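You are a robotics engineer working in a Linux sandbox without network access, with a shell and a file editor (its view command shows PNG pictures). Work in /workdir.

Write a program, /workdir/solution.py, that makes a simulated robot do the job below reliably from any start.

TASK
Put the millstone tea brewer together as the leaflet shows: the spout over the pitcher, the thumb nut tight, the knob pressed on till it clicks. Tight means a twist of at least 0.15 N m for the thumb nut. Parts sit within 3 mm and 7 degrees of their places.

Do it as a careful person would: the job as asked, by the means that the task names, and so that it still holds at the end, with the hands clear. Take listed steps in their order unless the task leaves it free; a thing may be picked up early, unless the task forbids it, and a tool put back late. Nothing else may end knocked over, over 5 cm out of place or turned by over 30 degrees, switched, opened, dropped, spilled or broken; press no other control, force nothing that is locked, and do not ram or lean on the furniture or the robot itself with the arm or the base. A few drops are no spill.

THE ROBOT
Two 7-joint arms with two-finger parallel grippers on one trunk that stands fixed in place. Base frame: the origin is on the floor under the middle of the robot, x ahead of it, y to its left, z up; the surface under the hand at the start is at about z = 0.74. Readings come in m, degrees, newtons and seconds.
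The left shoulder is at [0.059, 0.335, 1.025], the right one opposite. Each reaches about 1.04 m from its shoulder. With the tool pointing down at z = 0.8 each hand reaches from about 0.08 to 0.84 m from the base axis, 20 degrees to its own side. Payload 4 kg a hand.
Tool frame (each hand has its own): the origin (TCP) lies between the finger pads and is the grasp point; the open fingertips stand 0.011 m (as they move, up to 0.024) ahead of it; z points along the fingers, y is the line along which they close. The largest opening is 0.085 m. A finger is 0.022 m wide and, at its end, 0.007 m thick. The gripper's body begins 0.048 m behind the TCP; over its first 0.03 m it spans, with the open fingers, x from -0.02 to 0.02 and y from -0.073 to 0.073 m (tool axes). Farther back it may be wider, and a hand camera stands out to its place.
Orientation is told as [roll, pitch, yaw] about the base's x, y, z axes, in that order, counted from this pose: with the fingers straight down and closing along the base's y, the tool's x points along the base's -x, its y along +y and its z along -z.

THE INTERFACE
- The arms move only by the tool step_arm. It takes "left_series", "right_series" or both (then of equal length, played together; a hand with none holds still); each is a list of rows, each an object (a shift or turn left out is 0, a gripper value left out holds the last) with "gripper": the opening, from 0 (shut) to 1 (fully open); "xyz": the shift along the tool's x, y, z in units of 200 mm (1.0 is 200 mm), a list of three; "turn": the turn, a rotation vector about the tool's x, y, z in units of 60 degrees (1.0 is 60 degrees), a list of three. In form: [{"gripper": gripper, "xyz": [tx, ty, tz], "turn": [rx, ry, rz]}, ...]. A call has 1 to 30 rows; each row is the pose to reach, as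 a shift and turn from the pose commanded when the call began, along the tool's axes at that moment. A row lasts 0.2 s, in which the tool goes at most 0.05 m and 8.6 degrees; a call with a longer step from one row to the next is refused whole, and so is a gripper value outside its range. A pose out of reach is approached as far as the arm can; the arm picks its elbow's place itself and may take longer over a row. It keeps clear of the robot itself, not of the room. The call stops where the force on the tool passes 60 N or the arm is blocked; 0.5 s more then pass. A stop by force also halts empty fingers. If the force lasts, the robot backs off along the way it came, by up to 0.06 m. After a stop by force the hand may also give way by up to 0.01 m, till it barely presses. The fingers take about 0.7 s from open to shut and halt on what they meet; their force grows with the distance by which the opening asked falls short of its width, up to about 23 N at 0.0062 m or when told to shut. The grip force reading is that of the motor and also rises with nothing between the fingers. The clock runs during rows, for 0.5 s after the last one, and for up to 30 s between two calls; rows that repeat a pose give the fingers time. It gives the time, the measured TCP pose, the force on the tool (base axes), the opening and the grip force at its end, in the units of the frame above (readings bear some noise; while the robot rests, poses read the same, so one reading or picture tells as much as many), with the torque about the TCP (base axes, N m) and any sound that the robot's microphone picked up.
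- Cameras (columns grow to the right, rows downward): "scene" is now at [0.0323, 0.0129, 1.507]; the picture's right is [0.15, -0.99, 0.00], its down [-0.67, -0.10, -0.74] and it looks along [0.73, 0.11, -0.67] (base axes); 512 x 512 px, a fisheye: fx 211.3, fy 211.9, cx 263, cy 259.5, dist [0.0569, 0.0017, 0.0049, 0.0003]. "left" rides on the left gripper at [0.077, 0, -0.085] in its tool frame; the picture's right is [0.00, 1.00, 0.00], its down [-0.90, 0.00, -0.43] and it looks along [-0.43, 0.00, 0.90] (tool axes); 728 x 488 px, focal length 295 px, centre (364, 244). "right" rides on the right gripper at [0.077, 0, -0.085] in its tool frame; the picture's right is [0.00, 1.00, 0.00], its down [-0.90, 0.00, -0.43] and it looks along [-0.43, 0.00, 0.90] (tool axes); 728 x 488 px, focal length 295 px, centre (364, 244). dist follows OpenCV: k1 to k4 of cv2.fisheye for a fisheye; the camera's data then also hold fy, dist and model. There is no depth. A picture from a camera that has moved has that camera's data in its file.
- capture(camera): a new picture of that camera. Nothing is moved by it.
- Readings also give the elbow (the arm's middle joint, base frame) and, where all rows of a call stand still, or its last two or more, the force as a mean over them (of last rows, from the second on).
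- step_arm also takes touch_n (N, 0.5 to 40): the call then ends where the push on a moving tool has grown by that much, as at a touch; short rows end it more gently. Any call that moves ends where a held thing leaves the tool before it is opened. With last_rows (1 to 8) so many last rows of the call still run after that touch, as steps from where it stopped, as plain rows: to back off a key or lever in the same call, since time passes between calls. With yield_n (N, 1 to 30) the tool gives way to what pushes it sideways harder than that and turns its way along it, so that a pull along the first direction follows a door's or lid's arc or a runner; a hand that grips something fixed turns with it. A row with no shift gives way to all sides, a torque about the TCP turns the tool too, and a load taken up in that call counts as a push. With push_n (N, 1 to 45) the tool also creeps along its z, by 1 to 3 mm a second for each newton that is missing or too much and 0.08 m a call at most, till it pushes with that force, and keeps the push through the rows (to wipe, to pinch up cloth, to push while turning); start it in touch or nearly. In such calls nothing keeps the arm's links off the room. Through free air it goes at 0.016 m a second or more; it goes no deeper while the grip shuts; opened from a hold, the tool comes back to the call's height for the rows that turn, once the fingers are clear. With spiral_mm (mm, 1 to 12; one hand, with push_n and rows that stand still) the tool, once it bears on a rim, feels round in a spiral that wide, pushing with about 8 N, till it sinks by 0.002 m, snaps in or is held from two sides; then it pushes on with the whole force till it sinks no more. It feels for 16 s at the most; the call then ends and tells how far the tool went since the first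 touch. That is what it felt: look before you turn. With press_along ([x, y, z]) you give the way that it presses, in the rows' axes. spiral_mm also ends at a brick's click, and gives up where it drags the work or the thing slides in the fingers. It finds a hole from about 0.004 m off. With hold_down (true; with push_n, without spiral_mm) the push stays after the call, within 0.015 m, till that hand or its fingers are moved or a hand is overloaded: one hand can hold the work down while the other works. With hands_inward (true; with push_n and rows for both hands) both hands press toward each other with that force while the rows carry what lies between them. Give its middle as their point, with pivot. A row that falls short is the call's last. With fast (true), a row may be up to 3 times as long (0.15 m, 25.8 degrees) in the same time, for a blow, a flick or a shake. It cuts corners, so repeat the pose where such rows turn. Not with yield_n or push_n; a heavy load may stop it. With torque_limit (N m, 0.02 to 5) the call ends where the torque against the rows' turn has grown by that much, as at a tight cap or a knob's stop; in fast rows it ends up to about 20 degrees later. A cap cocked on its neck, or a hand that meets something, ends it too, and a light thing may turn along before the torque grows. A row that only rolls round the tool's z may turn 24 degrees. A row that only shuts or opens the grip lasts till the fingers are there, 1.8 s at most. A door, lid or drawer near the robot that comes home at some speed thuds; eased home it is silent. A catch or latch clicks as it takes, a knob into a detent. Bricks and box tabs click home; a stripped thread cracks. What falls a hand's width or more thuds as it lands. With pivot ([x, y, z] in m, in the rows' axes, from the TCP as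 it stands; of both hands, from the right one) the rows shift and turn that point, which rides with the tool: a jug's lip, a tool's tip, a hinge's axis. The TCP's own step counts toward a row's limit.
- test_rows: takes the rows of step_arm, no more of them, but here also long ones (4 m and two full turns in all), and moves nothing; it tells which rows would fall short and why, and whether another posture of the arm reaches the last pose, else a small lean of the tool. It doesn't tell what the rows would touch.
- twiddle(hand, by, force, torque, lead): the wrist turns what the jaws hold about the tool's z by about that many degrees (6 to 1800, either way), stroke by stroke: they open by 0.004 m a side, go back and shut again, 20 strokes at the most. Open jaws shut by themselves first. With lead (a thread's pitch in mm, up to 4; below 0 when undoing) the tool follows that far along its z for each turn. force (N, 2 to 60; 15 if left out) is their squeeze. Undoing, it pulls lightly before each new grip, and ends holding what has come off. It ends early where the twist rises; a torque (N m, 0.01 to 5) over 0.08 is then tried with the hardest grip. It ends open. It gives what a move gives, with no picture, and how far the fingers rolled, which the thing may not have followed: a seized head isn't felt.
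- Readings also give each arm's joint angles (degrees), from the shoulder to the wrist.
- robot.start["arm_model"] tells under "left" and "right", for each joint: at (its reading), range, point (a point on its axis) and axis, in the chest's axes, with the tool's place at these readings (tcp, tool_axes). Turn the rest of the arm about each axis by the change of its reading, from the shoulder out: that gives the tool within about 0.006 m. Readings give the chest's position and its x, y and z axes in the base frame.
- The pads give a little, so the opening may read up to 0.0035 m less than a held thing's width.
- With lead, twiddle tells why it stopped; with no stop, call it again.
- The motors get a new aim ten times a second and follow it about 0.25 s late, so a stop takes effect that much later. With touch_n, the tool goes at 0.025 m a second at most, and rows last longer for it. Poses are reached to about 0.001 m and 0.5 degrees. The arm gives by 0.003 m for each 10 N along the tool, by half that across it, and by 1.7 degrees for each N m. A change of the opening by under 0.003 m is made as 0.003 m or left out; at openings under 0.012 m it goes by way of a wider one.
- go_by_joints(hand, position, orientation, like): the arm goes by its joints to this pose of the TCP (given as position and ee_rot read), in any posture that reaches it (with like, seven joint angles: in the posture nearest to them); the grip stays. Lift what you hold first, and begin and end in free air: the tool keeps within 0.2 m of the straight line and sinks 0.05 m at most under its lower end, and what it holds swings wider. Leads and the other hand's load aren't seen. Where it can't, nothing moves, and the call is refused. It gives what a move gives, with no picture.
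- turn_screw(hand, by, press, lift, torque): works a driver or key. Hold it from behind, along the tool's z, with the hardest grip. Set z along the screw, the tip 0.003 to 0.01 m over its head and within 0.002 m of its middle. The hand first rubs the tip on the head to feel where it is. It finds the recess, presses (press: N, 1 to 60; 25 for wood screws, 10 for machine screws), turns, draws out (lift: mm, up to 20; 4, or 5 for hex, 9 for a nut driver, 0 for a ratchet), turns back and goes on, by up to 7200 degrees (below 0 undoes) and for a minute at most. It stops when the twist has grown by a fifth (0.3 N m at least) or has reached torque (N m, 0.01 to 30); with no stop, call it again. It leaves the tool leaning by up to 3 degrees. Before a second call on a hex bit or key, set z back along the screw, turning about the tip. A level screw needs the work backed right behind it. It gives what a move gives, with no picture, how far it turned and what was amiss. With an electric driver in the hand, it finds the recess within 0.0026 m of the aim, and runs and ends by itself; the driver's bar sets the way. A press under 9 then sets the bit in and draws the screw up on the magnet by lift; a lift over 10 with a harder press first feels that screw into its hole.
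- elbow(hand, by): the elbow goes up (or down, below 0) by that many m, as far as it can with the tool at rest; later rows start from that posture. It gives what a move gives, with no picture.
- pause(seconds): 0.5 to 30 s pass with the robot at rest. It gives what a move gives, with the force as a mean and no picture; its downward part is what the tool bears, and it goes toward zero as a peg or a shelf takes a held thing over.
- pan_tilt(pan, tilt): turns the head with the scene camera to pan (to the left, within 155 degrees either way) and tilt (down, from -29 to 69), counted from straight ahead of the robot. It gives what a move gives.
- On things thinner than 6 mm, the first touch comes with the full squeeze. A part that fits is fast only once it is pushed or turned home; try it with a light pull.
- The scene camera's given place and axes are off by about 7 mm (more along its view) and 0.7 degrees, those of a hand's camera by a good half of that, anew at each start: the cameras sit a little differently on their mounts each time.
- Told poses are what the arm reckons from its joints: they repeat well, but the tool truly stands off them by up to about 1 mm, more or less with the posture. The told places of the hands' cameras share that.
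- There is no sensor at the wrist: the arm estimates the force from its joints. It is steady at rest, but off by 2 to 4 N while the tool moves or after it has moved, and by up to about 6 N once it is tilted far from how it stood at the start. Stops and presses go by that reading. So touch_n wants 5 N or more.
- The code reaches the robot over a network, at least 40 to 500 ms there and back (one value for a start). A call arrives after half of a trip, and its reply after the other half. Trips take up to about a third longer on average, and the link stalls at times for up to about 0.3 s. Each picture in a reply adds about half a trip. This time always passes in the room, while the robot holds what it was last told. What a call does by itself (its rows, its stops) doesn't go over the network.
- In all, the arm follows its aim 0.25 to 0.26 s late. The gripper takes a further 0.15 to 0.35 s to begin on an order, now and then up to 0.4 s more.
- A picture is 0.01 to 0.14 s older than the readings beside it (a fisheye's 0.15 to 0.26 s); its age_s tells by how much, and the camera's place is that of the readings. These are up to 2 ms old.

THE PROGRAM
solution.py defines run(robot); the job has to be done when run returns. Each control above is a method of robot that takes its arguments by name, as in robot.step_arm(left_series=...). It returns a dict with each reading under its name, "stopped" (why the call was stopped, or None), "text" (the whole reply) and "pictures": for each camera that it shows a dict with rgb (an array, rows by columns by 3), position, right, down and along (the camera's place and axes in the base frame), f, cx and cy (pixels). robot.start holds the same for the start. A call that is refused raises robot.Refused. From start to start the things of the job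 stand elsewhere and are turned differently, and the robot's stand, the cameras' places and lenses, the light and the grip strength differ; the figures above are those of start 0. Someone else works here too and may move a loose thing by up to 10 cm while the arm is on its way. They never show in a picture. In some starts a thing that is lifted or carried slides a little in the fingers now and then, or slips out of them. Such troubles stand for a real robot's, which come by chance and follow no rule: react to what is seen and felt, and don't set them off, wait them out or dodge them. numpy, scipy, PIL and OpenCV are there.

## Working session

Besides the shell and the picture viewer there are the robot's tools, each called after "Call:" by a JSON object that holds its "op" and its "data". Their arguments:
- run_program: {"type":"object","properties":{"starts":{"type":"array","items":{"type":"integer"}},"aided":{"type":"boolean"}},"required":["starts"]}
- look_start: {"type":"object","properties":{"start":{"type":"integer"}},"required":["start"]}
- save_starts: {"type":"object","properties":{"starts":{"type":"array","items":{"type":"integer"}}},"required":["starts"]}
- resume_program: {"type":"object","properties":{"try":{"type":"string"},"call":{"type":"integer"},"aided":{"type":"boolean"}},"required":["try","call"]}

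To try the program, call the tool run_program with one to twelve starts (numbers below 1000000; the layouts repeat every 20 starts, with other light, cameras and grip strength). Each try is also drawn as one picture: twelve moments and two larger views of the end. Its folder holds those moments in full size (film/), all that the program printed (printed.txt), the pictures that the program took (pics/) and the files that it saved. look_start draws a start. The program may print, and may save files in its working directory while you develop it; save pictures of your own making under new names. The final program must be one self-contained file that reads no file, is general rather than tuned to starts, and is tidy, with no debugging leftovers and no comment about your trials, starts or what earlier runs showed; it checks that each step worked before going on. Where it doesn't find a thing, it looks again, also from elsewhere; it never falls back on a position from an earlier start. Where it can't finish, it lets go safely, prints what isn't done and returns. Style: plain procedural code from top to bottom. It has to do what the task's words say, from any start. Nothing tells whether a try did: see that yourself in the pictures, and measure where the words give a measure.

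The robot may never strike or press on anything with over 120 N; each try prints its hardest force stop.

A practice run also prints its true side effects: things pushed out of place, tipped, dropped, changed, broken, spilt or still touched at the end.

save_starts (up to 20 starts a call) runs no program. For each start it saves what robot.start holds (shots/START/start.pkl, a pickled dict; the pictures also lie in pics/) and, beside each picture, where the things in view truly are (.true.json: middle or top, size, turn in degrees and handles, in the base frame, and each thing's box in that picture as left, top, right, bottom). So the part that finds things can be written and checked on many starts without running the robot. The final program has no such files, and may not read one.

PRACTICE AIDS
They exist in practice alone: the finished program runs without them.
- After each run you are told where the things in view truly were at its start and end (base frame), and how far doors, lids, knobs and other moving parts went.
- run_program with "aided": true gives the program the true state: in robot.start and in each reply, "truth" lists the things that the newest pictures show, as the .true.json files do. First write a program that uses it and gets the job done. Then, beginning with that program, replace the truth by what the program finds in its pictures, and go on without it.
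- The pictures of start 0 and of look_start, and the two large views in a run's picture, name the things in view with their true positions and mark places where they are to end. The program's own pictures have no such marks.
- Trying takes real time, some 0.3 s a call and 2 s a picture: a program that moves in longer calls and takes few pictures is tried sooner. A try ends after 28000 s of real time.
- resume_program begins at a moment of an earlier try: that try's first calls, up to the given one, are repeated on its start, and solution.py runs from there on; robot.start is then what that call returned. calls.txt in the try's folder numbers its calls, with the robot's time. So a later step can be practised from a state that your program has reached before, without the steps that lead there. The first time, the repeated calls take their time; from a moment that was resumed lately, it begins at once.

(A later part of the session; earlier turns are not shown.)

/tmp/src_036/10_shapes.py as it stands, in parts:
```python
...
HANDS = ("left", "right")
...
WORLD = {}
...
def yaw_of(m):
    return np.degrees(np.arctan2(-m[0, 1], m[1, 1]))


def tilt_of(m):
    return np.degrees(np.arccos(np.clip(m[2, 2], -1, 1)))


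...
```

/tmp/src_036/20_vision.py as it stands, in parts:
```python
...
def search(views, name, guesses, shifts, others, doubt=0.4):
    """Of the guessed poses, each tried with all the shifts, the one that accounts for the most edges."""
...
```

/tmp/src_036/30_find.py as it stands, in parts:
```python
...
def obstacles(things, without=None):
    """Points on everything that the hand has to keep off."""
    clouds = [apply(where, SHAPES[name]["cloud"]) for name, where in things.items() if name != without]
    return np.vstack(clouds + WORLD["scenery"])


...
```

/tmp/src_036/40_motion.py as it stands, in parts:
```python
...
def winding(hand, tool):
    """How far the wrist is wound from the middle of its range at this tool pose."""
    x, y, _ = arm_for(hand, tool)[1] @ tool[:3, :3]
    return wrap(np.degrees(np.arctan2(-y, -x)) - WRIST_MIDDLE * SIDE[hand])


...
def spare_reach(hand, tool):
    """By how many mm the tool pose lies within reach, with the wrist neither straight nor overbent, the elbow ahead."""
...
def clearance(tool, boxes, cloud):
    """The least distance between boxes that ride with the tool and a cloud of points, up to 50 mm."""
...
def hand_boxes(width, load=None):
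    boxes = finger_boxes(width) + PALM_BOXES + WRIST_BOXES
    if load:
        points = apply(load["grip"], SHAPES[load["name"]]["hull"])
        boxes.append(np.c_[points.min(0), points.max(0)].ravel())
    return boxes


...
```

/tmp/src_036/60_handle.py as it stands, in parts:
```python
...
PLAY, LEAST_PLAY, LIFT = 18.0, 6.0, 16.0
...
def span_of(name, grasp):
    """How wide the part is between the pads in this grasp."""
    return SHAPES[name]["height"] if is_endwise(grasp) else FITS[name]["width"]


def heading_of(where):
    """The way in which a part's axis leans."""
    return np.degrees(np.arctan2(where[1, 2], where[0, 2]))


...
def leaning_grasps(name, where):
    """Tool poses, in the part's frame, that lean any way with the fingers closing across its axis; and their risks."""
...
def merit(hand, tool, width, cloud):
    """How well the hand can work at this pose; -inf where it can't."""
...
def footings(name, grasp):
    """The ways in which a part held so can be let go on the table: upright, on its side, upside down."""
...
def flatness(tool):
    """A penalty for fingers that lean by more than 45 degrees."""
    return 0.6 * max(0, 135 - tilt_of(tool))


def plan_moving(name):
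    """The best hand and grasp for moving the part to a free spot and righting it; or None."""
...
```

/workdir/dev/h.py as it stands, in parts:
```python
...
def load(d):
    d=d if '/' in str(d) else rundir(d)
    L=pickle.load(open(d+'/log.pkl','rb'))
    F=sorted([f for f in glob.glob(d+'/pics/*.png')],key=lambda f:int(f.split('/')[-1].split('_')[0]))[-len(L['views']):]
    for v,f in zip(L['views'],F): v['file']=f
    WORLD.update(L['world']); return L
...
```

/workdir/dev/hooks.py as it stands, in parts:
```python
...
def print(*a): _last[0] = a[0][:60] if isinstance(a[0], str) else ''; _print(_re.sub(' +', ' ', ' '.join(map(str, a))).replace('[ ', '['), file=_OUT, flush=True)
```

```bash
cd /workdir; cat > /tmp/j.py <<'E'
import pickle,glob,re
import numpy as np
seen={}
for d in sorted(glob.glob('runs/*/log.pkl')):
    s=int(re.search(r'start(\d+)',d).group(1))
    if s in seen: continue
    try: L=pickle.load(open(d,'rb'))
    except Exception as e: continue
    if not isinstance(L,dict) or not L.get('calls'): continue
    c=L['calls'][0]
    if len(c)<4 or c[0]!=1 or c[3]['clock']>5: continue
    r=c[3]; seen[s]=r
for s in sorted(seen,key=lambda s:(s%20,s)):
    r=seen[s]
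    print(s,[round(1000*x) for x in r['left_position'][:2]],[round(x) for x in r['left_joint angles']],[round(1000*x) for x in r['right_position'][:2]],[round(x) for x in r['right_joint angles']])
st=pickle.load(open('shots/0/start.pkl','rb'))
for h in ('left','right'):
    print(h,[(j['range']) for j in st['arm_model'][h]['joints']] if 'joints' in st['arm_model'][h] else st['arm_model'][h])
E
python3 /tmp/j.py
```

```text
0 [489, 236] [-10, 21, -34, 80, 12, 82, 157] [531, -116] [5, 35, -35, 75, 20, 76, 140]
20 [495, 224] [-16, 25, -46, 78, 18, 84, 150] [529, -123] [2, 34, -39, 72, 21, 81, 140]
40 [476, 262] [-34, 30, -71, 83, 28, 87, 144] [429, -166] [-9, 18, -45, 88, 13, 79, 143]
120 [542, 315] [-29, 34, -58, 70, 28, 90, 156] [530, -121] [5, 34, -34, 73, 18, 79, 142]
1 [488, 240] [-21, 25, -51, 80, 19, 84, 151] [500, -216] [-22, 32, -61, 81, 28, 83, 140]
21 [483, 248] [-16, 21, -40, 81, 13, 82, 157] [489, -237] [-29, 37, -70, 89, 35, 79, 136]
41 [511, 186] [-8, 28, -43, 73, 19, 86, 147] [495, -224] [-23, 31, -61, 82, 27, 82, 142]
61 [486, 242] [-29, 31, -69, 80, 29, 88, 142] [429, -166] [-6, 17, -40, 86, 11, 81, 145]
81 [431, 160] [3, 16, -29, 86, 8, 80, 148] [511, -185] [-10, 31, -45, 81, 22, 77, 144]
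101 [485, 247] [-23, 24, -52, 81, 19, 84, 151] [419, -188] [-20, 18, -56, 89, 15, 81, 143]
121 [514, 177] [-4, 28, -39, 72, 17, 86, 148] [430, -162] [-5, 17, -40, 85, 11, 82, 145]
2 [470, 272] [-36, 29, -71, 84, 28, 86, 145] [532, -112] [6, 35, -34, 73, 19, 78, 141]
22 [445, 311] [-48, 40, -96, 89, 40, 95, 135] [444, -120] [7, 20, -32, 78, 11, 85, 142]
42 [500, 379] [33, 25, 62, 82, -22, 86, -152] [531, -116] [4, 35, -38, 70, 21, 82, 140]
102 [489, 392] [37, 28, 72, 84, -26, 88, -145] [454, -75] [23, 23, -15, 72, 6, 86, 142]
122 [544, 359] [30, 32, 60, 73, -27, 90, -154] [529, -127] [4, 34, -34, 75, 19, 76, 142]
3 [512, 184] [-6, 27, -40, 72, 17, 86, 148] [438, -138] [-1, 20, -40, 80, 13, 84, 141]
23 [417, 194] [-6, 13, -33, 90, 7, 80, 152] [497, -221] [-23, 32, -64, 78, 28, 87, 141]
43 [485, 246] [-4, 18, -21, 81, 7, 81, 163] [436, -146] [-3, 19, -41, 81, 12, 84, 142]
103 [492, 230] [-2, 20, -22, 79, 7, 82, 160] [495, -225] [-25, 33, -66, 82, 30, 84, 139]
123 [512, 182] [-12, 32, -54, 72, 25, 88, 142] [506, -199] [-15, 31, -52, 82, 24, 79, 143]
4 [471, 271] [-35, 27, -68, 84, 25, 86, 147] [442, -126] [3, 22, -36, 85, 13, 78, 140]
24 [452, 301] [-20, 14, -31, 88, 7, 80, 168] [454, -75] [20, 24, -19, 78, 8, 79, 141]
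44 [480, 256] [-23, 22, -48, 82, 17, 83, 154] [447, -109] [10, 21, -29, 78, 10, 83, 141]
104 [476, 264] [-30, 26, -61, 83, 22, 84, 150] [453, -78] [20, 23, -19, 78, 8, 80, 141]
5 [466, 280] [-36, 26, -66, 85, 23, 84, 150] [425, -175] [-13, 17, -48, 86, 13, 82, 144]
25 [468, 275] [-36, 27, -68, 84, 25, 85, 148] [527, -131] [1, 35, -40, 76, 22, 77, 140]
45 [472, 269] [-31, 24, -59, 84, 21, 84, 152] [446, -113] [8, 22, -32, 83, 12, 79, 140]
6 [529, 123] [5, 32, -35, 64, 18, 89, 143] [553, -330] [-35, 44, -69, 79, 41, 84, 147]
26 [533, 103] [10, 33, -30, 61, 16, 90, 144] [491, -390] [27, 24, 52, 92, -20, 73, -152]
46 [519, 161] [-3, 30, -41, 69, 19, 88, 145] [462, -287] [-42, 31, -80, 84, 31, 90, 143]
7 [450, 305] [-47, 40, -95, 88, 40, 95, 134] [534, -103] [8, 35, -33, 69, 19, 81, 141]
27 [510, 306] [-35, 33, -68, 77, 30, 89, 150] [447, -107] [10, 21, -30, 77, 10, 84, 141]
47 [433, 328] [123, -42, 76, 94, 41, 96, 134] [448, -104] [8, 24, -33, 84, 13, 77, 138]
8 [502, 207] [-15, 28, -50, 76, 21, 86, 146] [500, -213] [-19, 32, -56, 85, 27, 77, 142]
28 [414, 200] [-33, 28, -82, 90, 28, 86, 130] [505, -200] [-14, 32, -49, 85, 24, 74, 142]
48 [510, 186] [-11, 30, -50, 73, 23, 87, 144] [491, -234] [-25, 30, -63, 80, 26, 86, 144]
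68 [478, 261] [-30, 26, -60, 82, 22, 85, 149] [440, -134] [2, 20, -37, 84, 12, 80, 141]
9 [499, 214] [-10, 24, -38, 77, 15, 84, 152] [552, -298] [-29, 40, -60, 80, 35, 80, 148]
29 [525, 137] [6, 30, -31, 66, 15, 88, 146] [406, -216] [-35, 20, -73, 90, 19, 85, 142]
49 [506, 197] [-14, 29, -52, 74, 23, 87, 144] [478, -259] [-27, 27, -55, 90, 22, 75, 149]
10 [538, 75] [17, 35, -24, 57, 13, 91, 144] [505, -372] [29, 25, 53, 87, -20, 77, -155]
30 [444, 120] [7, 20, -31, 80, 10, 82, 142] [533, -330] [-36, 39, -65, 83, 36, 80, 150]
50 [524, 146] [6, 29, -28, 68, 13, 87, 148] [466, -280] [-39, 30, -77, 82, 30, 90, 144]
70 [448, 104] [14, 21, -24, 78, 9, 83, 142] [430, -333] [121, -40, 79, 97, 39, 92, 136]
11 [510, 186] [-8, 28, -43, 73, 18, 86, 147] [488, -240] [-27, 31, -64, 84, 28, 83, 143]
31 [498, 218] [-25, 36, -74, 77, 35, 91, 136] [438, -140] [-1, 20, -39, 85, 13, 79, 141]
51 [431, 156] [4, 16, -28, 86, 7, 80, 148] [509, -190] [-11, 30, -47, 79, 22, 80, 144]
12 [537, 82] [14, 35, -27, 58, 15, 91, 143] [440, -319] [-51, 32, -88, 87, 32, 91, 144]
32 [534, 96] [11, 34, -31, 60, 16, 90, 142] [486, -322] [-41, 32, -70, 87, 30, 82, 150]
112 [374, 42] [24, 18, -25, 83, 8, 81, 130] [550, -396] [22, 32, 52, 77, -25, 83, -152]
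13 [435, 148] [0, 18, -36, 84, 11, 81, 144] [481, -253] [-33, 35, -76, 85, 34, 86, 137]
33 [528, 126] [5, 32, -36, 64, 18, 89, 143] [471, -270] [-37, 33, -78, 84, 32, 88, 141]
113 [506, 198] [-7, 25, -37, 75, 15, 85, 151] [516, -302] [-31, 34, -58, 86, 29, 76, 151]
14 [376, 1] [41, 20, -7, 77, 3, 83, 132] [430, -433] [36, 16, 69, 90, -15, 84, -146]
34 [376, -3] [43, 21, -4, 77, 2, 83, 132] [491, -390] [26, 24, 50, 92, -19, 74, -153]
114 [376, 7] [40, 20, -8, 78, 3, 82, 132] [488, -495] [11, 25, 50, 80, -19, 84, -141]
15 [538, 261] [-26, 40, -73, 70, 38, 95, 142] [503, -204] [-17, 32, -54, 82, 26, 79, 142]
35 [438, 139] [4, 19, -32, 83, 10, 82, 144] [509, -192] [-12, 30, -47, 80, 22, 79, 144]
115 [517, 169] [-3, 29, -39, 70, 18, 87, 147] [474, -264] [-35, 33, -72, 88, 31, 82, 141]
16 [521, 349] [36, 30, 66, 78, -27, 89, -153] [532, -111] [6, 35, -34, 73, 19, 78, 141]
36 [480, 322] [-36, 24, -57, 83, 20, 84, 160] [532, -105] [7, 35, -34, 70, 19, 80, 141]
116 [468, 276] [-36, 27, -67, 84, 24, 85, 149] [514, -176] [-9, 33, -46, 83, 24, 74, 141]
17 [495, 223] [-25, 33, -69, 78, 31, 89, 139] [513, -178] [-9, 32, -46, 80, 23, 78, 142]
37 [486, 243] [-18, 23, -45, 80, 16, 83, 154] [439, -136] [-1, 21, -41, 83, 14, 81, 140]
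117 [507, 197] [-4, 25, -33, 74, 13, 84, 152] [493, -230] [-26, 33, -66, 82, 30, 84, 140]
18 [375, 32] [25, 19, -26, 81, 8, 82, 129] [464, -422] [29, 20, 59, 89, -18, 80, -148]
38 [453, 78] [19, 23, -21, 75, 8, 84, 141] [510, -365] [30, 26, 54, 85, -21, 80, -156]
118 [536, 92] [11, 34, -31, 59, 17, 91, 142] [466, -424] [35, 25, 75, 84, -24, 89, -141]
19 [478, 260] [-26, 23, -54, 82, 19, 83, 153] [430, -163] [-8, 18, -44, 86, 13, 81, 143]
39 [503, 204] [-13, 27, -48, 75, 20, 86, 147] [516, -169] [-5, 31, -41, 77, 20, 79, 144]
119 [433, 157] [-10, 20, -49, 85, 15, 82, 140] [435, -148] [-3, 19, -40, 85, 12, 80, 142]
left {'at': [-10.17, 24.02, -32.49, 90.41, 13.52, 69.52, 155.17], 'range': [[-175.0, 175.0], [-126.0, 126.0], [-175.0, 175.0], [2.0, 145.0], [-175.0, 175.0], [-117.0, 117.0], [-175.0, 175.0]], 'point': [[0.06, 0.33, -0.1284], [0.0591, 0.3353, 0.0], [0.1422, 0.3567, 0.1922], [0.2244, 0.366, 0.3857], [0.3995, 0.2781, 0.3142], [0.4895, 0.2363, 0.2771], [0.4894, 0.2362, 0.1097]], 'axis': [[0.0, 0.0, -1.0], [-0.1765, 0.9843, 0.0], [0.4007, 0.0719, 0.9134], [0.3341, 0.9168, -0.2187], [0.8503, -0.3932, -0.3499], [0.4199, 0.9076, 0.0004], [0.0002, 0.0003, -1.0]], 'slides': [False, False, False, False, False, False, False], 'tcp': [0.4895, 0.2363, -0.0324], 'tool_axes': [[-1.0, 0.0, -0.0002], [0.0, 1.0, 0.0003], [0.0002, 0.0003, -1.0]]}
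right {'at': [4.94, 35.21, -34.96, 74.67, 19.94, 76.05, 140.28], 'range': [[-175.0, 175.0], [-126.0, 126.0], [-175.0, 175.0], [2.0, 145.0], [-175.0, 175.0], [-117.0, 117.0], [-175.0, 175.0]], 'point': [[0.06, -0.33, -0.1284], [0.0605, -0.3354, 0.0], [0.1819, -0.3313, 0.1719], [0.2993, -0.3159, 0.3459], [0.4517, -0.1818, 0.298], [0.5308, -0.1161, 0.2726], [0.531, -0.1159, 0.1052]], 'axis': [[0.0, 0.0, 1.0], [-0.0861, 0.9963, 0.0], [-0.5745, -0.0496, -0.817], [-0.537, 0.7762, 0.3304], [-0.7477, -0.6193, 0.2397], [-0.638, 0.77, -0.0007], [-0.0015, -0.0004, 1.0]], 'slides': [False, False, False, False, False, False, False], 'tcp': [0.5312, -0.1159, -0.0369], 'tool_axes': [[-1.0, 0.0012, -0.0015], [0.0012, 1.0, 0.0004], [0.0015, 0.0004, -1.0]]}
```

```bash
cd /workdir; cat dev/ed.py; cat dev/mk.sh; cat dev/short_main.py; cat dev/final.sh; cat dev/sum2.sh; grep -n "nut\|MARK" runs/036_start81/dbg.txt | cut -c1-230 | tail -70
```

```text
def sub(f,*pairs):
    import glob
    f=glob.glob(f'/workdir/src/{f}*.py')[0] if '/' not in f else f
    s=open(f).read()
    for a,b in zip(pairs[::2],pairs[1::2]):
        assert s.count(a)==1,(s.count(a),a)
        s=s.replace(a,b)
    open(f,'w').write(s)
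def fn(f,name,text):
    import glob,re
    f=glob.glob(f'/workdir/src/{f}*.py')[0]
    s=open(f).read()
    m=re.search(r'^def '+name+r'\(.*?(?=\n\n\n|\n*\Z)',s,re.S|re.M); assert m,name
    s=s[:m.start()]+text.strip('\n')+s[m.end():] if text.strip() else s[:m.start()].rstrip('\n')+s[m.end():]
    open(f,'w').write(s)
def cut(f,name):
    import glob,re
    p=glob.glob(f'/workdir/src/{f}*.py')[0]; s=open(p).read()
    m=re.search(r'^def '+name+r'\(.*?(?=\n\n\n|\n*\Z)',s,re.S|re.M); assert m,name
    rest=s[m.end():]
    open(p,'w').write(s[:m.start()]+rest.lstrip('\n') if rest.strip() else s[:m.start()].rstrip('\n')+'\n')
    return m.group(0)
def put(f,before,text):
    import glob
    p=glob.glob(f'/workdir/src/{f}*.py')[0]; s=open(p).read()
    if before is None: s=s.rstrip('\n')+'\n\n\n'+text.strip('\n')+'\n'
    else:
        k=s.index('\ndef '+before+'(')+1; s=s[:k]+text.strip('\n')+'\n\n\n'+s[k:]
    open(p,'w').write(s)
#!/bin/bash
cd /workdir; cat src/*.py "$@" dev/hooks.py > solution.py && python3 -c "import ast;ast.parse(open('solution.py').read())"
_mount = mount
def mount(name):
    if name == "nut": raise Stuck("short")
    _mount(name)
#!/bin/bash
cd /workdir; cat src/*.py | grep -v -E '^\s*(dbg|mark)\(' > ${1:-solution.py} && python3 dev/lint.py ${1:-solution.py}
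#!/bin/bash
# drops and troubles of a batch
for d in $(ls -d /workdir/runs/$1_* | sort -V); do echo -n "== ${d##*_} "; grep -h "trying again\|PLAN\|LIES\|Stopped\|Error" $d/dbg.txt | sed -e 's/; trying again//; s/^#[0-9]* v[0-9]* LIES T://; s/the //g; s/ from where it is//; s/ from fingers//; s/ y-\?[0-9]* t/ t/' | uniq -c | sed 's/^ *1 //; s/^ *//' | cut -c1-${2:-70} | tr '\n' ';'; echo; done
1:#0 v-1 DROPS {np.str_('nut'): np.int64(10), np.str_('pitcher'): np.int64(17), np.str_('pillar'): np.int64(23)}
2:#40 v8 MARK pillar 39.7
27:#144 v29 MARK pitcher 187.3
45:#239 v49 MARK cup 318.3
55:#276 v57 MARK bed 355.8
65:#313 v65 MARK washer 391.7
75:#350 v73 MARK nut 427.4
76:#358 v75 relocate nut [340.1 153.7 740. 0. 0. ] 0.9 [-0.2 -0.1 0. ] TE [-0.1 0.3 -0.6] t0 y-0
77:#364 v76 grip nut 25.9 [0.5 -0. 0.3 -0. 0.1 -0.1] [-0.1 -0. 0.2 0. 0.8 -0. ] 0.66 [340.1 153.7 765.9 90. 180. ]
79:#367 v76 DROPPED nut [445.8 137.8 859.5 3.4 0.2]
80:#368 v76 LIES T:nut [423 154 740] y122 t180
81:the nut slipped from the fingers; trying again
83:#387 v80 inspect nut [-0.5 0.6 -2.2 2.1 0.2 -0. ] 0.56 TE [-39.4 78.8 -91.4] t180 y0
84:#403 v84 fallen nut [423.2 154.5 739.1 -53.8 1.3] 0.64 0.7
85:#411 v86 relocate nut [423. 154.1 740. -53.8 0. ] 0.85 [-0.1 -0.2 -0. ] TE [-0. -0.1 -0.6] t180 y0
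86:#417 v87 grip nut 25.7 [-0.2 0. 0.1 -0.2 -0.2 0. ] [0.2 -0.1 0. -0. 1.2 0. ] 0.28 [421.4 157.5 768.5 115.2 169. ]
87:#422 v88 check nut 25.7 [-0.8 -0.1 0.6 0. -1.1 -0. ] 0.74 0.49 0.54 TE [0.1 0.2 0.2] t180 y0
88:#434 v90 relocate nut [435.9 207. 740. -60. 0. ] 0.9 [0.9 0.6 -0. ] TE [-0.9 0. -0.6] t180 y0
89:#440 v91 grip nut 25.1 [-0.2 -0.1 0. 0.1 -0.2 0.2] [-0.6 -0. 1. 0.1 -0. 0. ] 0.57 [435.9 207. 765.9 160. 180. ]
90:#449 v93 check nut 25.1 [-0.2 -0.2 -0.1 -0. -0.7 -0. ] 0.71 0.56 0.59 TE [-0.7 0.4 0.5] t180 y-0
93:#455 v94 check nut 25.1 [-0.3 0.1 -0.1 0. -0.9 0. ] 0.83 0.49 0.56 TE [-0.1 -0. -0.3] t180 y-0
95:#463 v96 inspect nut [-0.3 -0. -0.5 -0.4 0.1 -0. ] 0.87 TE [0.2 0.3 -0.1] t180 y0
96:#463 v96 relocate nut [463. 74.6 833. -36.6 0. ] 0.86 [0.1 0. -0. ] TE [0. 0.4 -0.6] t180 y-0
97:the nut slid down without catching the thread, so it is upside down; trying again
98:#472 v98 relocate nut [462.8 75.3 846.2 -36.6 180. ] 0.84 [-0.2 0.7 -0. ] TE [0.2 -0.3 -0.6] t180 y-0
99:#479 v99 grip nut 25.7 [-1. -0.1 0.9 -0.3 -0.1 0.2] [0.6 -0.1 -1.6 -0. 1.2 0. ] 0.54 [462.6 84.8 859.2 -88.7 136. ]
100:#486 v100 check nut 25.7 [0.2 -0.1 -0.7 -0. -0.1 0. ] 0.63 0.44 0.5 TE [0. -0. -0.6] t85 y-0
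102:#506 v104 inspect nut [0.4 -3.4 -6.6 8. -1. -0.2] 0.67 TE [122.6 -208.3 -79.9] t90 y-0
103:#506 v104 fallen nut [592.4 -135.2 753. 13.9 89.2] 0.63 0.47
104:#522 v108 fallen nut [592.2 -135.3 753. -18.9 88.8] 0.66 0.48
105:#531 v110 relocate nut [580.2 -140.3 753. 22.8 90. ] 0.78 [0.1 0.2 -0.3] TE [-0.3 -0.3 0. ] t90 y0
106:#537 v111 grip nut 25.1 [0.2 0.3 0.4 0.1 0.2 0.1] [-0.1 0. 0.2 -0. 0.4 0. ] 0.57 [578.5 -141. 769.6 22.8 147. ]
107:#542 v112 check nut 25.1 [0.2 -0.1 -0.7 -0. -0.2 -0. ] 0.83 0.5 0.62 TE [-0.1 -0.6 0.2] t85 y-0
109:#562 v116 inspect nut [1.3 -4.9 1.2 -7. -7.8 0.4] 0.4 TE [107.5 -209.5 -87.6] t90 y-0
110:#562 v116 fallen nut [577.8 -138.9 752.9 -178.1 89.8] 0.68 0.5
111:#578 v120 fallen nut [564.2 -139. 753.2 178.9 89.8] 0.68 0.56
112:#587 v122 relocate nut [563.9 -139.1 752.9 -178.7 90. ] 0.73 [-0.2 -0.1 -0. ] TE [0.5 -0. 0.1] t90 y0
113:#593 v123 grip nut 24.8 [0.1 -0.1 0.3 0.2 -0.2 -0.3] [-1. 0. 1.5 0. 0.6 0. ] 0.66 [570.3 -139. 766.5 -178.7 169. ]
114:#598 v124 check nut 24.8 [-0.9 0.1 0.8 -0. 0.6 0. ] 1.04 0.53 0.69 TE [-0.4 0.3 -0.1] t85 y0
116:#618 v128 inspect nut [1. -4.8 0.9 -7. -5. 0.3] 0.41 TE [108.5 -209.6 -87.5] t90 y-0
117:#618 v128 fallen nut [579. -139.4 752.8 133.2 92.4] 0.67 0.47
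118:#634 v132 fallen nut [565. -138.5 753.2 173.4 89.7] 0.72 0.55
119:#643 v134 relocate nut [565.5 -138.5 752.9 175.8 90. ] 0.74 [0.4 0. -0.4] TE [-0.1 -0.1 0.1] t90 y-0
120:#649 v135 grip nut 24.8 [-0.1 0.3 0.1 0. -0.2 0.1] [-0.5 0. 0.6 -0. 1.1 -0. ] 0.63 [571.8 -138.9 766.5 -4.2 169. ]
121:#654 v136 check nut 24.8 [-0.3 0.1 0.2 0. -0.1 -0. ] 0.46 0.58 0.62 TE [-0.4 -0.3 0. ] t85 y-0
123:#674 v140 inspect nut [1.1 -3.2 -1.9 -10.7 -6.6 -0.4] 0.37 TE [107.5 -211.7 -84.6] t90 y0
124:#674 v140 fallen nut [564.5 -137.9 752.2 159.7 88.8] 0.66 0.51
125:#690 v144 fallen nut [564.3 -137.9 752.8 1.8 89.8] 0.68 0.53
126:#725 v152 relocate nut [564. -138.7 752.9 -6.5 90. ] 0.76 [-0.3 -0.6 -0.1] TE [0.4 0.4 0.1] t90 y0
127:#731 v153 grip nut 24.8 [0.1 0.5 -0.4 -0.2 0.2 0.1] [-0.7 -0. 1.4 -0. 1.8 0. ] 0.64 [572.9 -139.7 766.8 173.5 180. ]
128:#736 v154 check nut 24.8 [-0.6 -0. 0.4 -0. -0.4 -0. ] 0.76 0.61 0.66 TE [-0.4 0.7 -0.7] t85 y0
130:#756 v158 inspect nut [2.3 -4.3 -9.1 5.3 2.1 6.8] 0.55 TE [106. -207.1 -77.4] t90 y-0
131:#756 v158 fallen nut [564.7 -138.5 752.8 -178. 90.1] 0.66 0.48
132:#772 v162 fallen nut [564.5 -138.6 753.7 -176.9 90.2] 0.66 0.54
133:#781 v164 relocate nut [564.8 -138.6 752.9 -178.4 90. ] 0.68 [0.3 -0. -0.5] TE [-0.4 0.4 0.1] t90 y0
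134:#788 v165 grip nut 24.8 [1.1 -0.7 0.3 -0.4 0.4 0. ] [-0.7 -0. 0.8 -0. 1.2 -0. ] 0.63 [571.2 -138.5 766.5 1.6 169. ]
135:#793 v166 check nut 24.8 [-0.2 0.1 0.1 0. -0.1 0. ] 0.56 0.54 0.61 TE [-0.3 0.6 -0.2] t85 y-0
136:Stopped: the nut could not be placed
137:Not done: nut, bowl, basket, lid, handle, knob
```

```bash
cd /workdir; cat dev/t32.py; cat dev/h.py; sed -n '/^FITS/,/^WORLD/p' src/10*; ls runs/036_start81 runs/036_start81/film
```

```text
exec(open('/workdir/dev/h.py').read())
for a in sys.argv[1:]:
    d,name=a.split(':'); d='runs/'+d.replace('_','_start'); L=load(d)
    w=WORLD['things'][name]=WORLD['lost'][name][0]; WORLD['tried']=[]
    t=time.time(); c=plan_moving(name)
    if not c: print(a,None,time.time()-t); continue
    hand,g=c; tool=w@g; ft=[round(tilt_of(p)) for p in footings(name,g)]; op=opening_for(name,g)-span_of(name,g)
    WORLD['things'].pop(name); WORLD['load']={hand:dict(name=name,grip=inverse(g))}
    tool_of=lambda h:tool; width_of=lambda h:FITS[name]['width']; winding_now=lambda h:winding(h,tool)
    t1=time.time(); p=free_place(hand)
    print(a,hand,'lean',round(180-tilt_of(tool)),'roll',round(np.degrees(np.arcsin(tool[2,1]))),'pad',apply(inverse(g),[0,0,(FITS[name]['girths']+[0])[0]])-[0,0,reach_of_tips(FITS[name]['width'])],ft,'play',round(op),'->',p[:3,3].round(),round(tilt_of(p)),round(180-tilt_of(p@g)),round(t1-t),round(time.time()-t1))
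import glob,pickle,time,sys
for f in sorted(glob.glob('/workdir/src/*.py')): exec(compile(open(f).read(),f,'exec'))
np.set_printoptions(suppress=True,linewidth=200,precision=2)
for s in SHAPES.values(): prepare_shape(s)
WORLD['mount']={h:np.eye(4) for h in HANDS}
def truth_poses(T):
    out={}
    for t in T or []:
        n=t['name'].split()[-1]
        if t['name'] in('carton leaflet',) or 'size' not in t or n not in list(SHAPES)+['leaflet']: continue
        out[n]=pose(t['centre'][0]*1000,t['centre'][1]*1000,t['foot_top_z'][0]*1000,t['yaw'])@pose(x=-{'bed':12.4,'bowl':11.5}.get(n,0))
    return out
def shot_view(s):
    m=np.eye(4); m[:3,:3]=s['pose'][1]; m[:3,3]=s['pose'][0]*1000
    return make_view(s['pic'],s['hand'],m,s['width']*1000)
def overlay(view,things,others={},k=3,size=None,pad=12):
    O=[(n,)+outline(view,n,w,{**others,**things}) for n,w in things.items()]
    px=np.vstack([project(view,apply(w,SHAPES[n]['hull'])) for n,w in things.items()])
    lo=np.clip(px.min(0)-pad,0,[700,460]).astype(int); hi=np.clip(px.max(0)+pad,lo+20,[728,488]).astype(int)
    if size: k=size/max(hi-lo)
    m=cv2.resize((255*(view['rgb'][lo[1]:hi[1],lo[0]:hi[0],::-1]/255)**.75).astype('u1'),None,fx=k,fy=k,interpolation=cv2.INTER_CUBIC)
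    for n,P,N in O:
        if not len(P): continue
        p=project(view,P); a=agreement(view,p[None],N)[0]
        for q,g in zip(p,a): cv2.circle(m,tuple(np.round(((q-lo+.5)*k-.5)*8).astype(int).tolist()),6 if k>1.5 else 1,(0,255,0) if g>.4 else (0,0,255),-1,cv2.LINE_8,3)
    return m[::-1,::-1].copy()
def pack(ims,W=1500,name='z'):
    rows=[[]]
    for m in ims:
        if sum(q.shape[1] for q in rows[-1])+m.shape[1]>W: rows.append([])
        rows[-1].append(m)
    out=[]
    for r in rows:
        o=np.zeros((max(q.shape[0] for q in r),W,3),'u1'); x=0
        for q in r: o[:q.shape[0],x:x+q.shape[1]]=q; x+=q.shape[1]
        out.append(o)
    cv2.imwrite(f'/workdir/pics/{name}.png',np.vstack(out))
def dbg(*a): print(*[np.r_[x[:3, 3], yaw_of(x), tilt_of(x)] if getattr(x, 'shape', 0) == (4, 4) else round(float(x), 2) if isinstance(x, (float, np.floating)) else x for x in a])
def rundir(k): return glob.glob(f'/workdir/runs/{int(k):03d}_*')[0]
def load(d):
    d=d if '/' in str(d) else rundir(d)
    L=pickle.load(open(d+'/log.pkl','rb'))
    F=sorted([f for f in glob.glob(d+'/pics/*.png')],key=lambda f:int(f.split('/')[-1].split('_')[0]))[-len(L['views']):]
    for v,f in zip(L['views'],F): v['file']=f
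    WORLD.update(L['world']); return L
def getview(s): return make_view(dict(s['pic'],rgb=cv2.imread(s['file'])[:,:,::-1].copy()),s['hand'],s['tool'],s['width'],s['load'].get(s['hand']))
FITS = {
    "pillar": dict(on="base", seat=pose(SOCKET_X, 0, 8), depth=10, tips=52, width=41.0, girths=[71, 13]),
    "pitcher": dict(on="base", seat=pose(PITCHER_X, 0, 14, -90), depth=4, tips=14, width=48.6, girths=[22], shun=45),
    "cup": dict(on="base", seat=pose(CUP_X, 0, 14), depth=4, tips=12, width=47.6, girths=[26]),
    "bed": dict(on="pillar", seat=pose(z=74), depth=22, tips=8, width=5.6, girths=[], wall=43.5, shun=60),
    "washer": dict(on="bed", seat=pose(z=6), depth=16, tips=-0.8, width=28.7, girths=[3.5]),
    "nut": dict(on="washer", seat=pose(z=5), depth=11, tips=2, width=25.7, girths=[9], proud=6.1),
    "bowl": dict(on="nut", seat=pose(z=-5, yaw=180), depth=18, tips=36, width=59.7, girths=[42, 26, 12], shun=50),
    "basket": dict(on="bowl", seat=pose(z=34), depth=28, tips=29.3, width=56.2, girths=[33]),
    "lid": dict(on="basket", seat=pose(z=30), depth=7.5, tips=8.5, width=57.5, girths=[11.5]),
    "handle": dict(on="bowl", seat=pose(LUG_X, 0, 40), depth=13.7, tips=32, width=14.2, girths=[43], short=0.5),
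    "knob": dict(on="lid", seat=pose(z=16), depth=8, tips=6, width=19.6, girths=[13.5], proud=1.2),
}


def in_box(x, y, z, box):
    return (x >= box[0]) & (x <= box[1]) & (y >= box[2]) & (y <= box[3]) & (z >= box[4]) & (z <= box[5])


def in_solid(shape, points):
    solid = np.zeros(points.shape[:-1], bool)
    x, y, z = np.ascontiguousarray(np.moveaxis(points, -1, 0), np.float32)
    if "section" in shape:
        rows, cols = shape["section"].shape
        row = np.clip(np.floor(z * RASTER).astype(int) + 1, 0, rows - 1)
        solid = shape["section"][row, np.minimum((np.hypot(x, y) * RASTER).astype(int), cols - 1)]
    for box in shape.get("boxes", ()):
        solid |= in_box(x, y, z, box)
    for box in shape.get("pockets", ()):
        solid &= ~in_box(x, y, z, box)
    for centre, radius, low, high in shape.get("bores", ()):
        solid &= ~((np.hypot(x - centre, y) < radius) & (z >= low) & (z <= high))
    return solid


def circle(radius, z, x=0.0):
    """Points and tangents round a level circle."""
    a = np.linspace(0, 2 * np.pi, 4 * int(max(5, radius)), endpoint=False)
    return np.c_[x + radius * np.cos(a), radius * np.sin(a), z + 0 * a, -np.sin(a), np.cos(a), 0 * a]


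def corners(box):
    return np.array([(x, y, z) for x in box[0:2] for y in box[2:4] for z in box[4:6]], float)


def line(a, b):
    """Points and tangents along a straight edge, short of its ends."""
    length = np.linalg.norm(b - a)
    count = int(np.clip(length, 1, 50))
    points = a + np.linspace(0, 1, count + 2)[1:-1, None] * (b - a)
    return np.c_[points, np.tile((b - a) / length, (count, 1))]


def plan_points(area, z, step):
    x, y = np.meshgrid(np.arange(area[0], area[1], step), np.arange(area[2], area[3], step))
    return np.dstack([x, y, np.full(x.shape, z)])


def box_edges(box):
    c = corners(box)
    return [line(c[i], c[i | bit]) for i in range(8) for bit in (1, 2, 4) if not i & bit]


def facings(profile):
    """For each stretch of a profile, the angle of its normal above the level (radians)."""
    out, up = np.diff(profile, axis=0).T
    return np.arctan2(-out, up)


def flank(profile):
    """Samples (r, z, normal r, normal z) of a turned surface."""
    samples = []
    for a, b, facing in zip(profile, profile[1:], facings(profile)):
        count = int(np.ceil(np.linalg.norm(b - a) / 1.5))
        samples += [(*(a + (b - a) * (k + 0.5) / count), np.cos(facing), np.sin(facing)) for k in range(count)]
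    return np.array(samples)


def soft_bends(profile):
    """Points round the soft bends of a turned surface, their tangents, and the normals on either side."""
    rows = [np.zeros((0, 12))]
    for (r, z), before, after in zip(profile[1:], facings(profile), facings(profile)[1:]):
        if 0 < after - before < 0.6:
            ring = circle(r, z)
            sides = [ring[:, :3] * [1, 1, 0] * np.cos(t) / r + [0, 0, np.sin(t)] for t in (before, after)]
            rows.append(np.hstack([ring, *sides]))
    return np.hsplit(np.vstack(rows), 4)


def lip_bulge(angle):
    return 3.7 * np.clip(1 - np.abs(angle) / LIP_SPREAD, 0, 1) ** 1.5


def drawn_out(points):
    """The points with the top rim drawn out to a pouring lip on the +x side."""
    bulge = lip_bulge(np.angle(points @ [1, 1j, 0], deg=True)) * (points[:, 2] > points[:, 2].max() - 1)
    return points + bulge[:, None] * unit(points * [1, 1, 0])


def prepare_shape(shape):
    """Adds the section, the flank, the sharp convex edges and the bounds to a shape."""
    edges = [e for box in shape.get("boxes", []) + shape.get("pockets", []) for e in box_edges(box)]
    edges += [circle(r, z, x) for x, r, *heights in shape.get("bores", ()) for z in heights]
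    if "profile" in shape:
        profile = np.array(shape["profile"], float)
        section = np.zeros((profile.max(0)[::-1] * RASTER + 4).astype(int), np.uint8)
        cv2.fillPoly(section, [np.round(profile * RASTER + [0, 1]).astype(np.int32)], 1)
        shape.update(section=section > 0, flank=flank(profile), bends=soft_bends(profile))
        edges += [circle(r, z) for r, z in profile if r > 0]
    points, tangents = np.hsplit(np.vstack(edges), 2)
    u = unit(np.cross(tangents, [0.31, 0.47, 0.83]))
    a = np.linspace(0, 2 * np.pi, 48, endpoint=False)[:, None, None]
    around = np.cos(a) * u + np.sin(a) * np.cross(tangents, u)
    filled = in_solid(shape, points + 0.9 * around)
    share = filled.mean(0)
    sharp = (share > 0.1) & ((share < 0.44) | shape.get("creases", False) & (abs(share - 0.75) < 0.08))
    outward = -unit((around * filled[..., None]).sum(0))
    if "lip" in shape:
        points, ahead = (drawn_out(p) for p in (points, points + 0.1 * tangents))
        tangents = unit(ahead - points)
    tops = [plan_points(box, box[5], 9.0).reshape(-1, 3) for box in shape.get("boxes", []) + shape.get("pegs", [])]
    shape.update(points=points[sharp], tangents=tangents[sharp], outward=outward[sharp], hull=points,
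                 cloud=np.vstack([points[::2], *tops]),
                 bounds=np.c_[points.min(0), points.max(0)].ravel(),
                 height=points[:, 2].max(), radius=np.hypot(points[:, 0], points[:, 1]).max())


def middle_of(name, where):
    return where @ pose(z=SHAPES[name]["height"] / 2)


def turned_over(name, where):
    return where @ pose(z=SHAPES[name]["height"], pitch=180)


# ---------------------------------------------------------------- the gripper's shape

def reach_of_tips(width):
    """How far the fingertips stand ahead of the TCP at this opening."""
    return np.sqrt(57.15 ** 2 - (width / 2 - 4.9) ** 2) - 32.7


def finger_boxes(width):
    """Boxes round the pads, their carriers and the links, in the tool frame."""
    tip, y = reach_of_tips(width), width / 2
    one = [(-11.5, 11.5, y, y + 8, tip - 38, tip),
           (-7.5, 7.5, y + 7, y + 13, tip - 38, tip - 1),
           (-15, 15, y + 3, y + 30, tip - 58, tip - 31),
           (-20, 20, y + 3, max(y + 32, 62), -85, tip - 44)]
    return one + [(x0, x1, -y1, -y0, z0, z1) for x0, x1, y0, y1, z0, z1 in one]


PALM_BOXES = [(-38, 38, -45, 45, -150, -62), (-20, 20, -30, 30, -80, -48)]
WRIST_BOXES = [(30, 98, -24, 24, -118, -76), (-58, -30, -18, 18, -105, -65), (-48, 85, -50, 50, -165, -122),
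               (-50, 50, -50, 50, -330, -150)]
runs/036_start81:
calls.txt
dbg.txt
film
film.png
log.pkl
pics
printed.txt
solution.py

runs/036_start81/film:
00_0s.png
01_36s.png
02_96s.png
03_123s.png
04_175s.png
05_250s.png
06_372s.png
07_513s.png
08_719s.png
09_855s.png
10_1007s.png
11_1159s.png
```

```bash
cd /workdir; cat > dev/t50.py <<'E'
exec(open('/workdir/dev/h.py').read())
L=load('runs/036_start81')
for vi in (110,122,134,152):
    s=L['views'][vi]; WORLD['things']=dict(s['things']); WORLD['done']=s['done']; WORLD['tried']=[]; WORLD['load']={}
    name='nut'; where=WORLD['things'][name]; cloud=obstacles(WORLD['things'],name)
    print(vi,s['hand'],where[:3,3],heading_of(where))
    if vi==110: print({n:w[:2,3].round() for n,w in WORLD['things'].items()}, WORLD['leaflet'][:3,3], yaw_of(WORLD['leaflet']))
    rows=[]
    for hand,(grasp,risk) in product(HANDS,leaning_grasps(name,where)):
        tool=where@grasp; ft=footings(name,grasp)
        if ft and tilt_of(ft[0])<5:
            rows.append((merit(hand,tool,span_of(name,grasp)+LEAST_PLAY,cloud),hand,round(180-tilt_of(tool)),round(risk),round(flatness(tool)),round(flatness(ft[0]@grasp)),round(winding(hand,tool)),round(spare_reach(hand,tool)),round(clearance(tool,hand_boxes(32),cloud)),round(yaw_of(tool))))
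    rows.sort(key=lambda r:(-r[0]+r[3]+r[4]+r[5] if r[0]>-1e9 else 1e3+r[3]+r[4]+r[5]))
    for r in rows[:7]: print('   ',r)
    c=plan_moving(name); print('  plan',c[0],round(180-tilt_of(where@c[1])),[round(tilt_of(p)) for p in footings(name,c[1])])
E
python3 dev/t50.py
```

```text
110 left [ 580.07 -140.44  752.9 ] 23.08789964180794
{'base': array([514.,  37.]), 'holder': array([464., -90.]), 'bowl': array([701., -44.]), 'knob': array([360., 197.]), 'handle': array([604.,  85.]), 'basket': array([ 637., -207.]), 'lid': array([ 715., -137.]), 'pillar': array([463.,  75.]), 'pitcher': array([525.,  27.]), 'cup': array([579., -11.]), 'bed': array([463.,  75.]), 'washer': array([463.,  75.]), 'nut': array([ 580., -140.])} [624.4  160.57 740.  ] 46.0
    (-inf, 'left', 44, 17, 0, 1, -117, -110, -2, 23)
    (-inf, 'left', 44, 17, 0, 1, 63, -110, -11, -157)
    (-inf, 'right', 44, 17, 0, 1, 175, -103, -2, 23)
    (-inf, 'right', 44, 17, 0, 1, -5, -103, -11, -157)
    (-inf, 'left', 55, 17, 6, 0, -117, -140, -13, 23)
    (-inf, 'left', 44, 22, 0, 1, -117, -109, 0, 23)
    (-inf, 'left', 44, 22, 0, 1, 63, -112, -11, -157)
  plan left 33 [85]
122 left [ 564.18 -139.02  752.88] 1.331592138935553
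    (np.float64(9.706953258391911), 'right', 22, 24, 0, 14, -21, 49, 3, -179)
    (np.float64(13.062186741676934), 'right', 22, 36, 0, 14, -21, 47, 5, -179)
    (-inf, 'left', 44, 17, 0, 1, -133, -155, -6, 1)
    (-inf, 'left', 44, 17, 0, 1, 47, -155, -6, -179)
    (-inf, 'right', 44, 17, 0, 1, 156, -97, -6, 1)
    (-inf, 'right', 44, 17, 0, 1, -24, -97, -6, -179)
    (-inf, 'left', 55, 17, 6, 0, -131, -193, -12, 1)
  plan left 11 [85]
134 left [ 565.05 -138.48  752.9 ] -3.8379996160430574
    (np.float64(10.601910293112848), 'right', 22, 24, 0, 14, -25, 51, 3, 176)
    (np.float64(13.978189230450422), 'right', 22, 36, 0, 14, -25, 50, 5, 176)
    (-inf, 'left', 44, 17, 0, 1, -137, -167, -6, -4)
    (-inf, 'left', 44, 17, 0, 1, 43, -167, -6, 176)
    (-inf, 'right', 44, 17, 0, 1, 151, -95, -6, -4)
    (-inf, 'right', 44, 17, 0, 1, -29, -95, -6, 176)
    (-inf, 'left', 55, 17, 6, 0, -135, -206, -12, -4)
  plan left 11 [85]
152 right [ 564.27 -138.12  752.9 ] -6.388880292130091
    (np.float64(13.71941571333521), 'right', 22, 24, 0, 14, -27, 54, 4, 174)
    (np.float64(14.989609464612442), 'right', 22, 36, 0, 14, -27, 52, 5, 174)
    (-inf, 'left', 44, 17, 0, 1, -139, -171, -5, -6)
    (-inf, 'left', 44, 17, 0, 1, 41, -171, -6, 174)
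    (-inf, 'right', 44, 17, 0, 1, 149, -93, -5, -6)
    (-inf, 'right', 44, 17, 0, 1, -31, -93, -6, 174)
    (-inf, 'left', 55, 17, 6, 0, -137, -211, -12, -6)
  plan left 11 [85]
```

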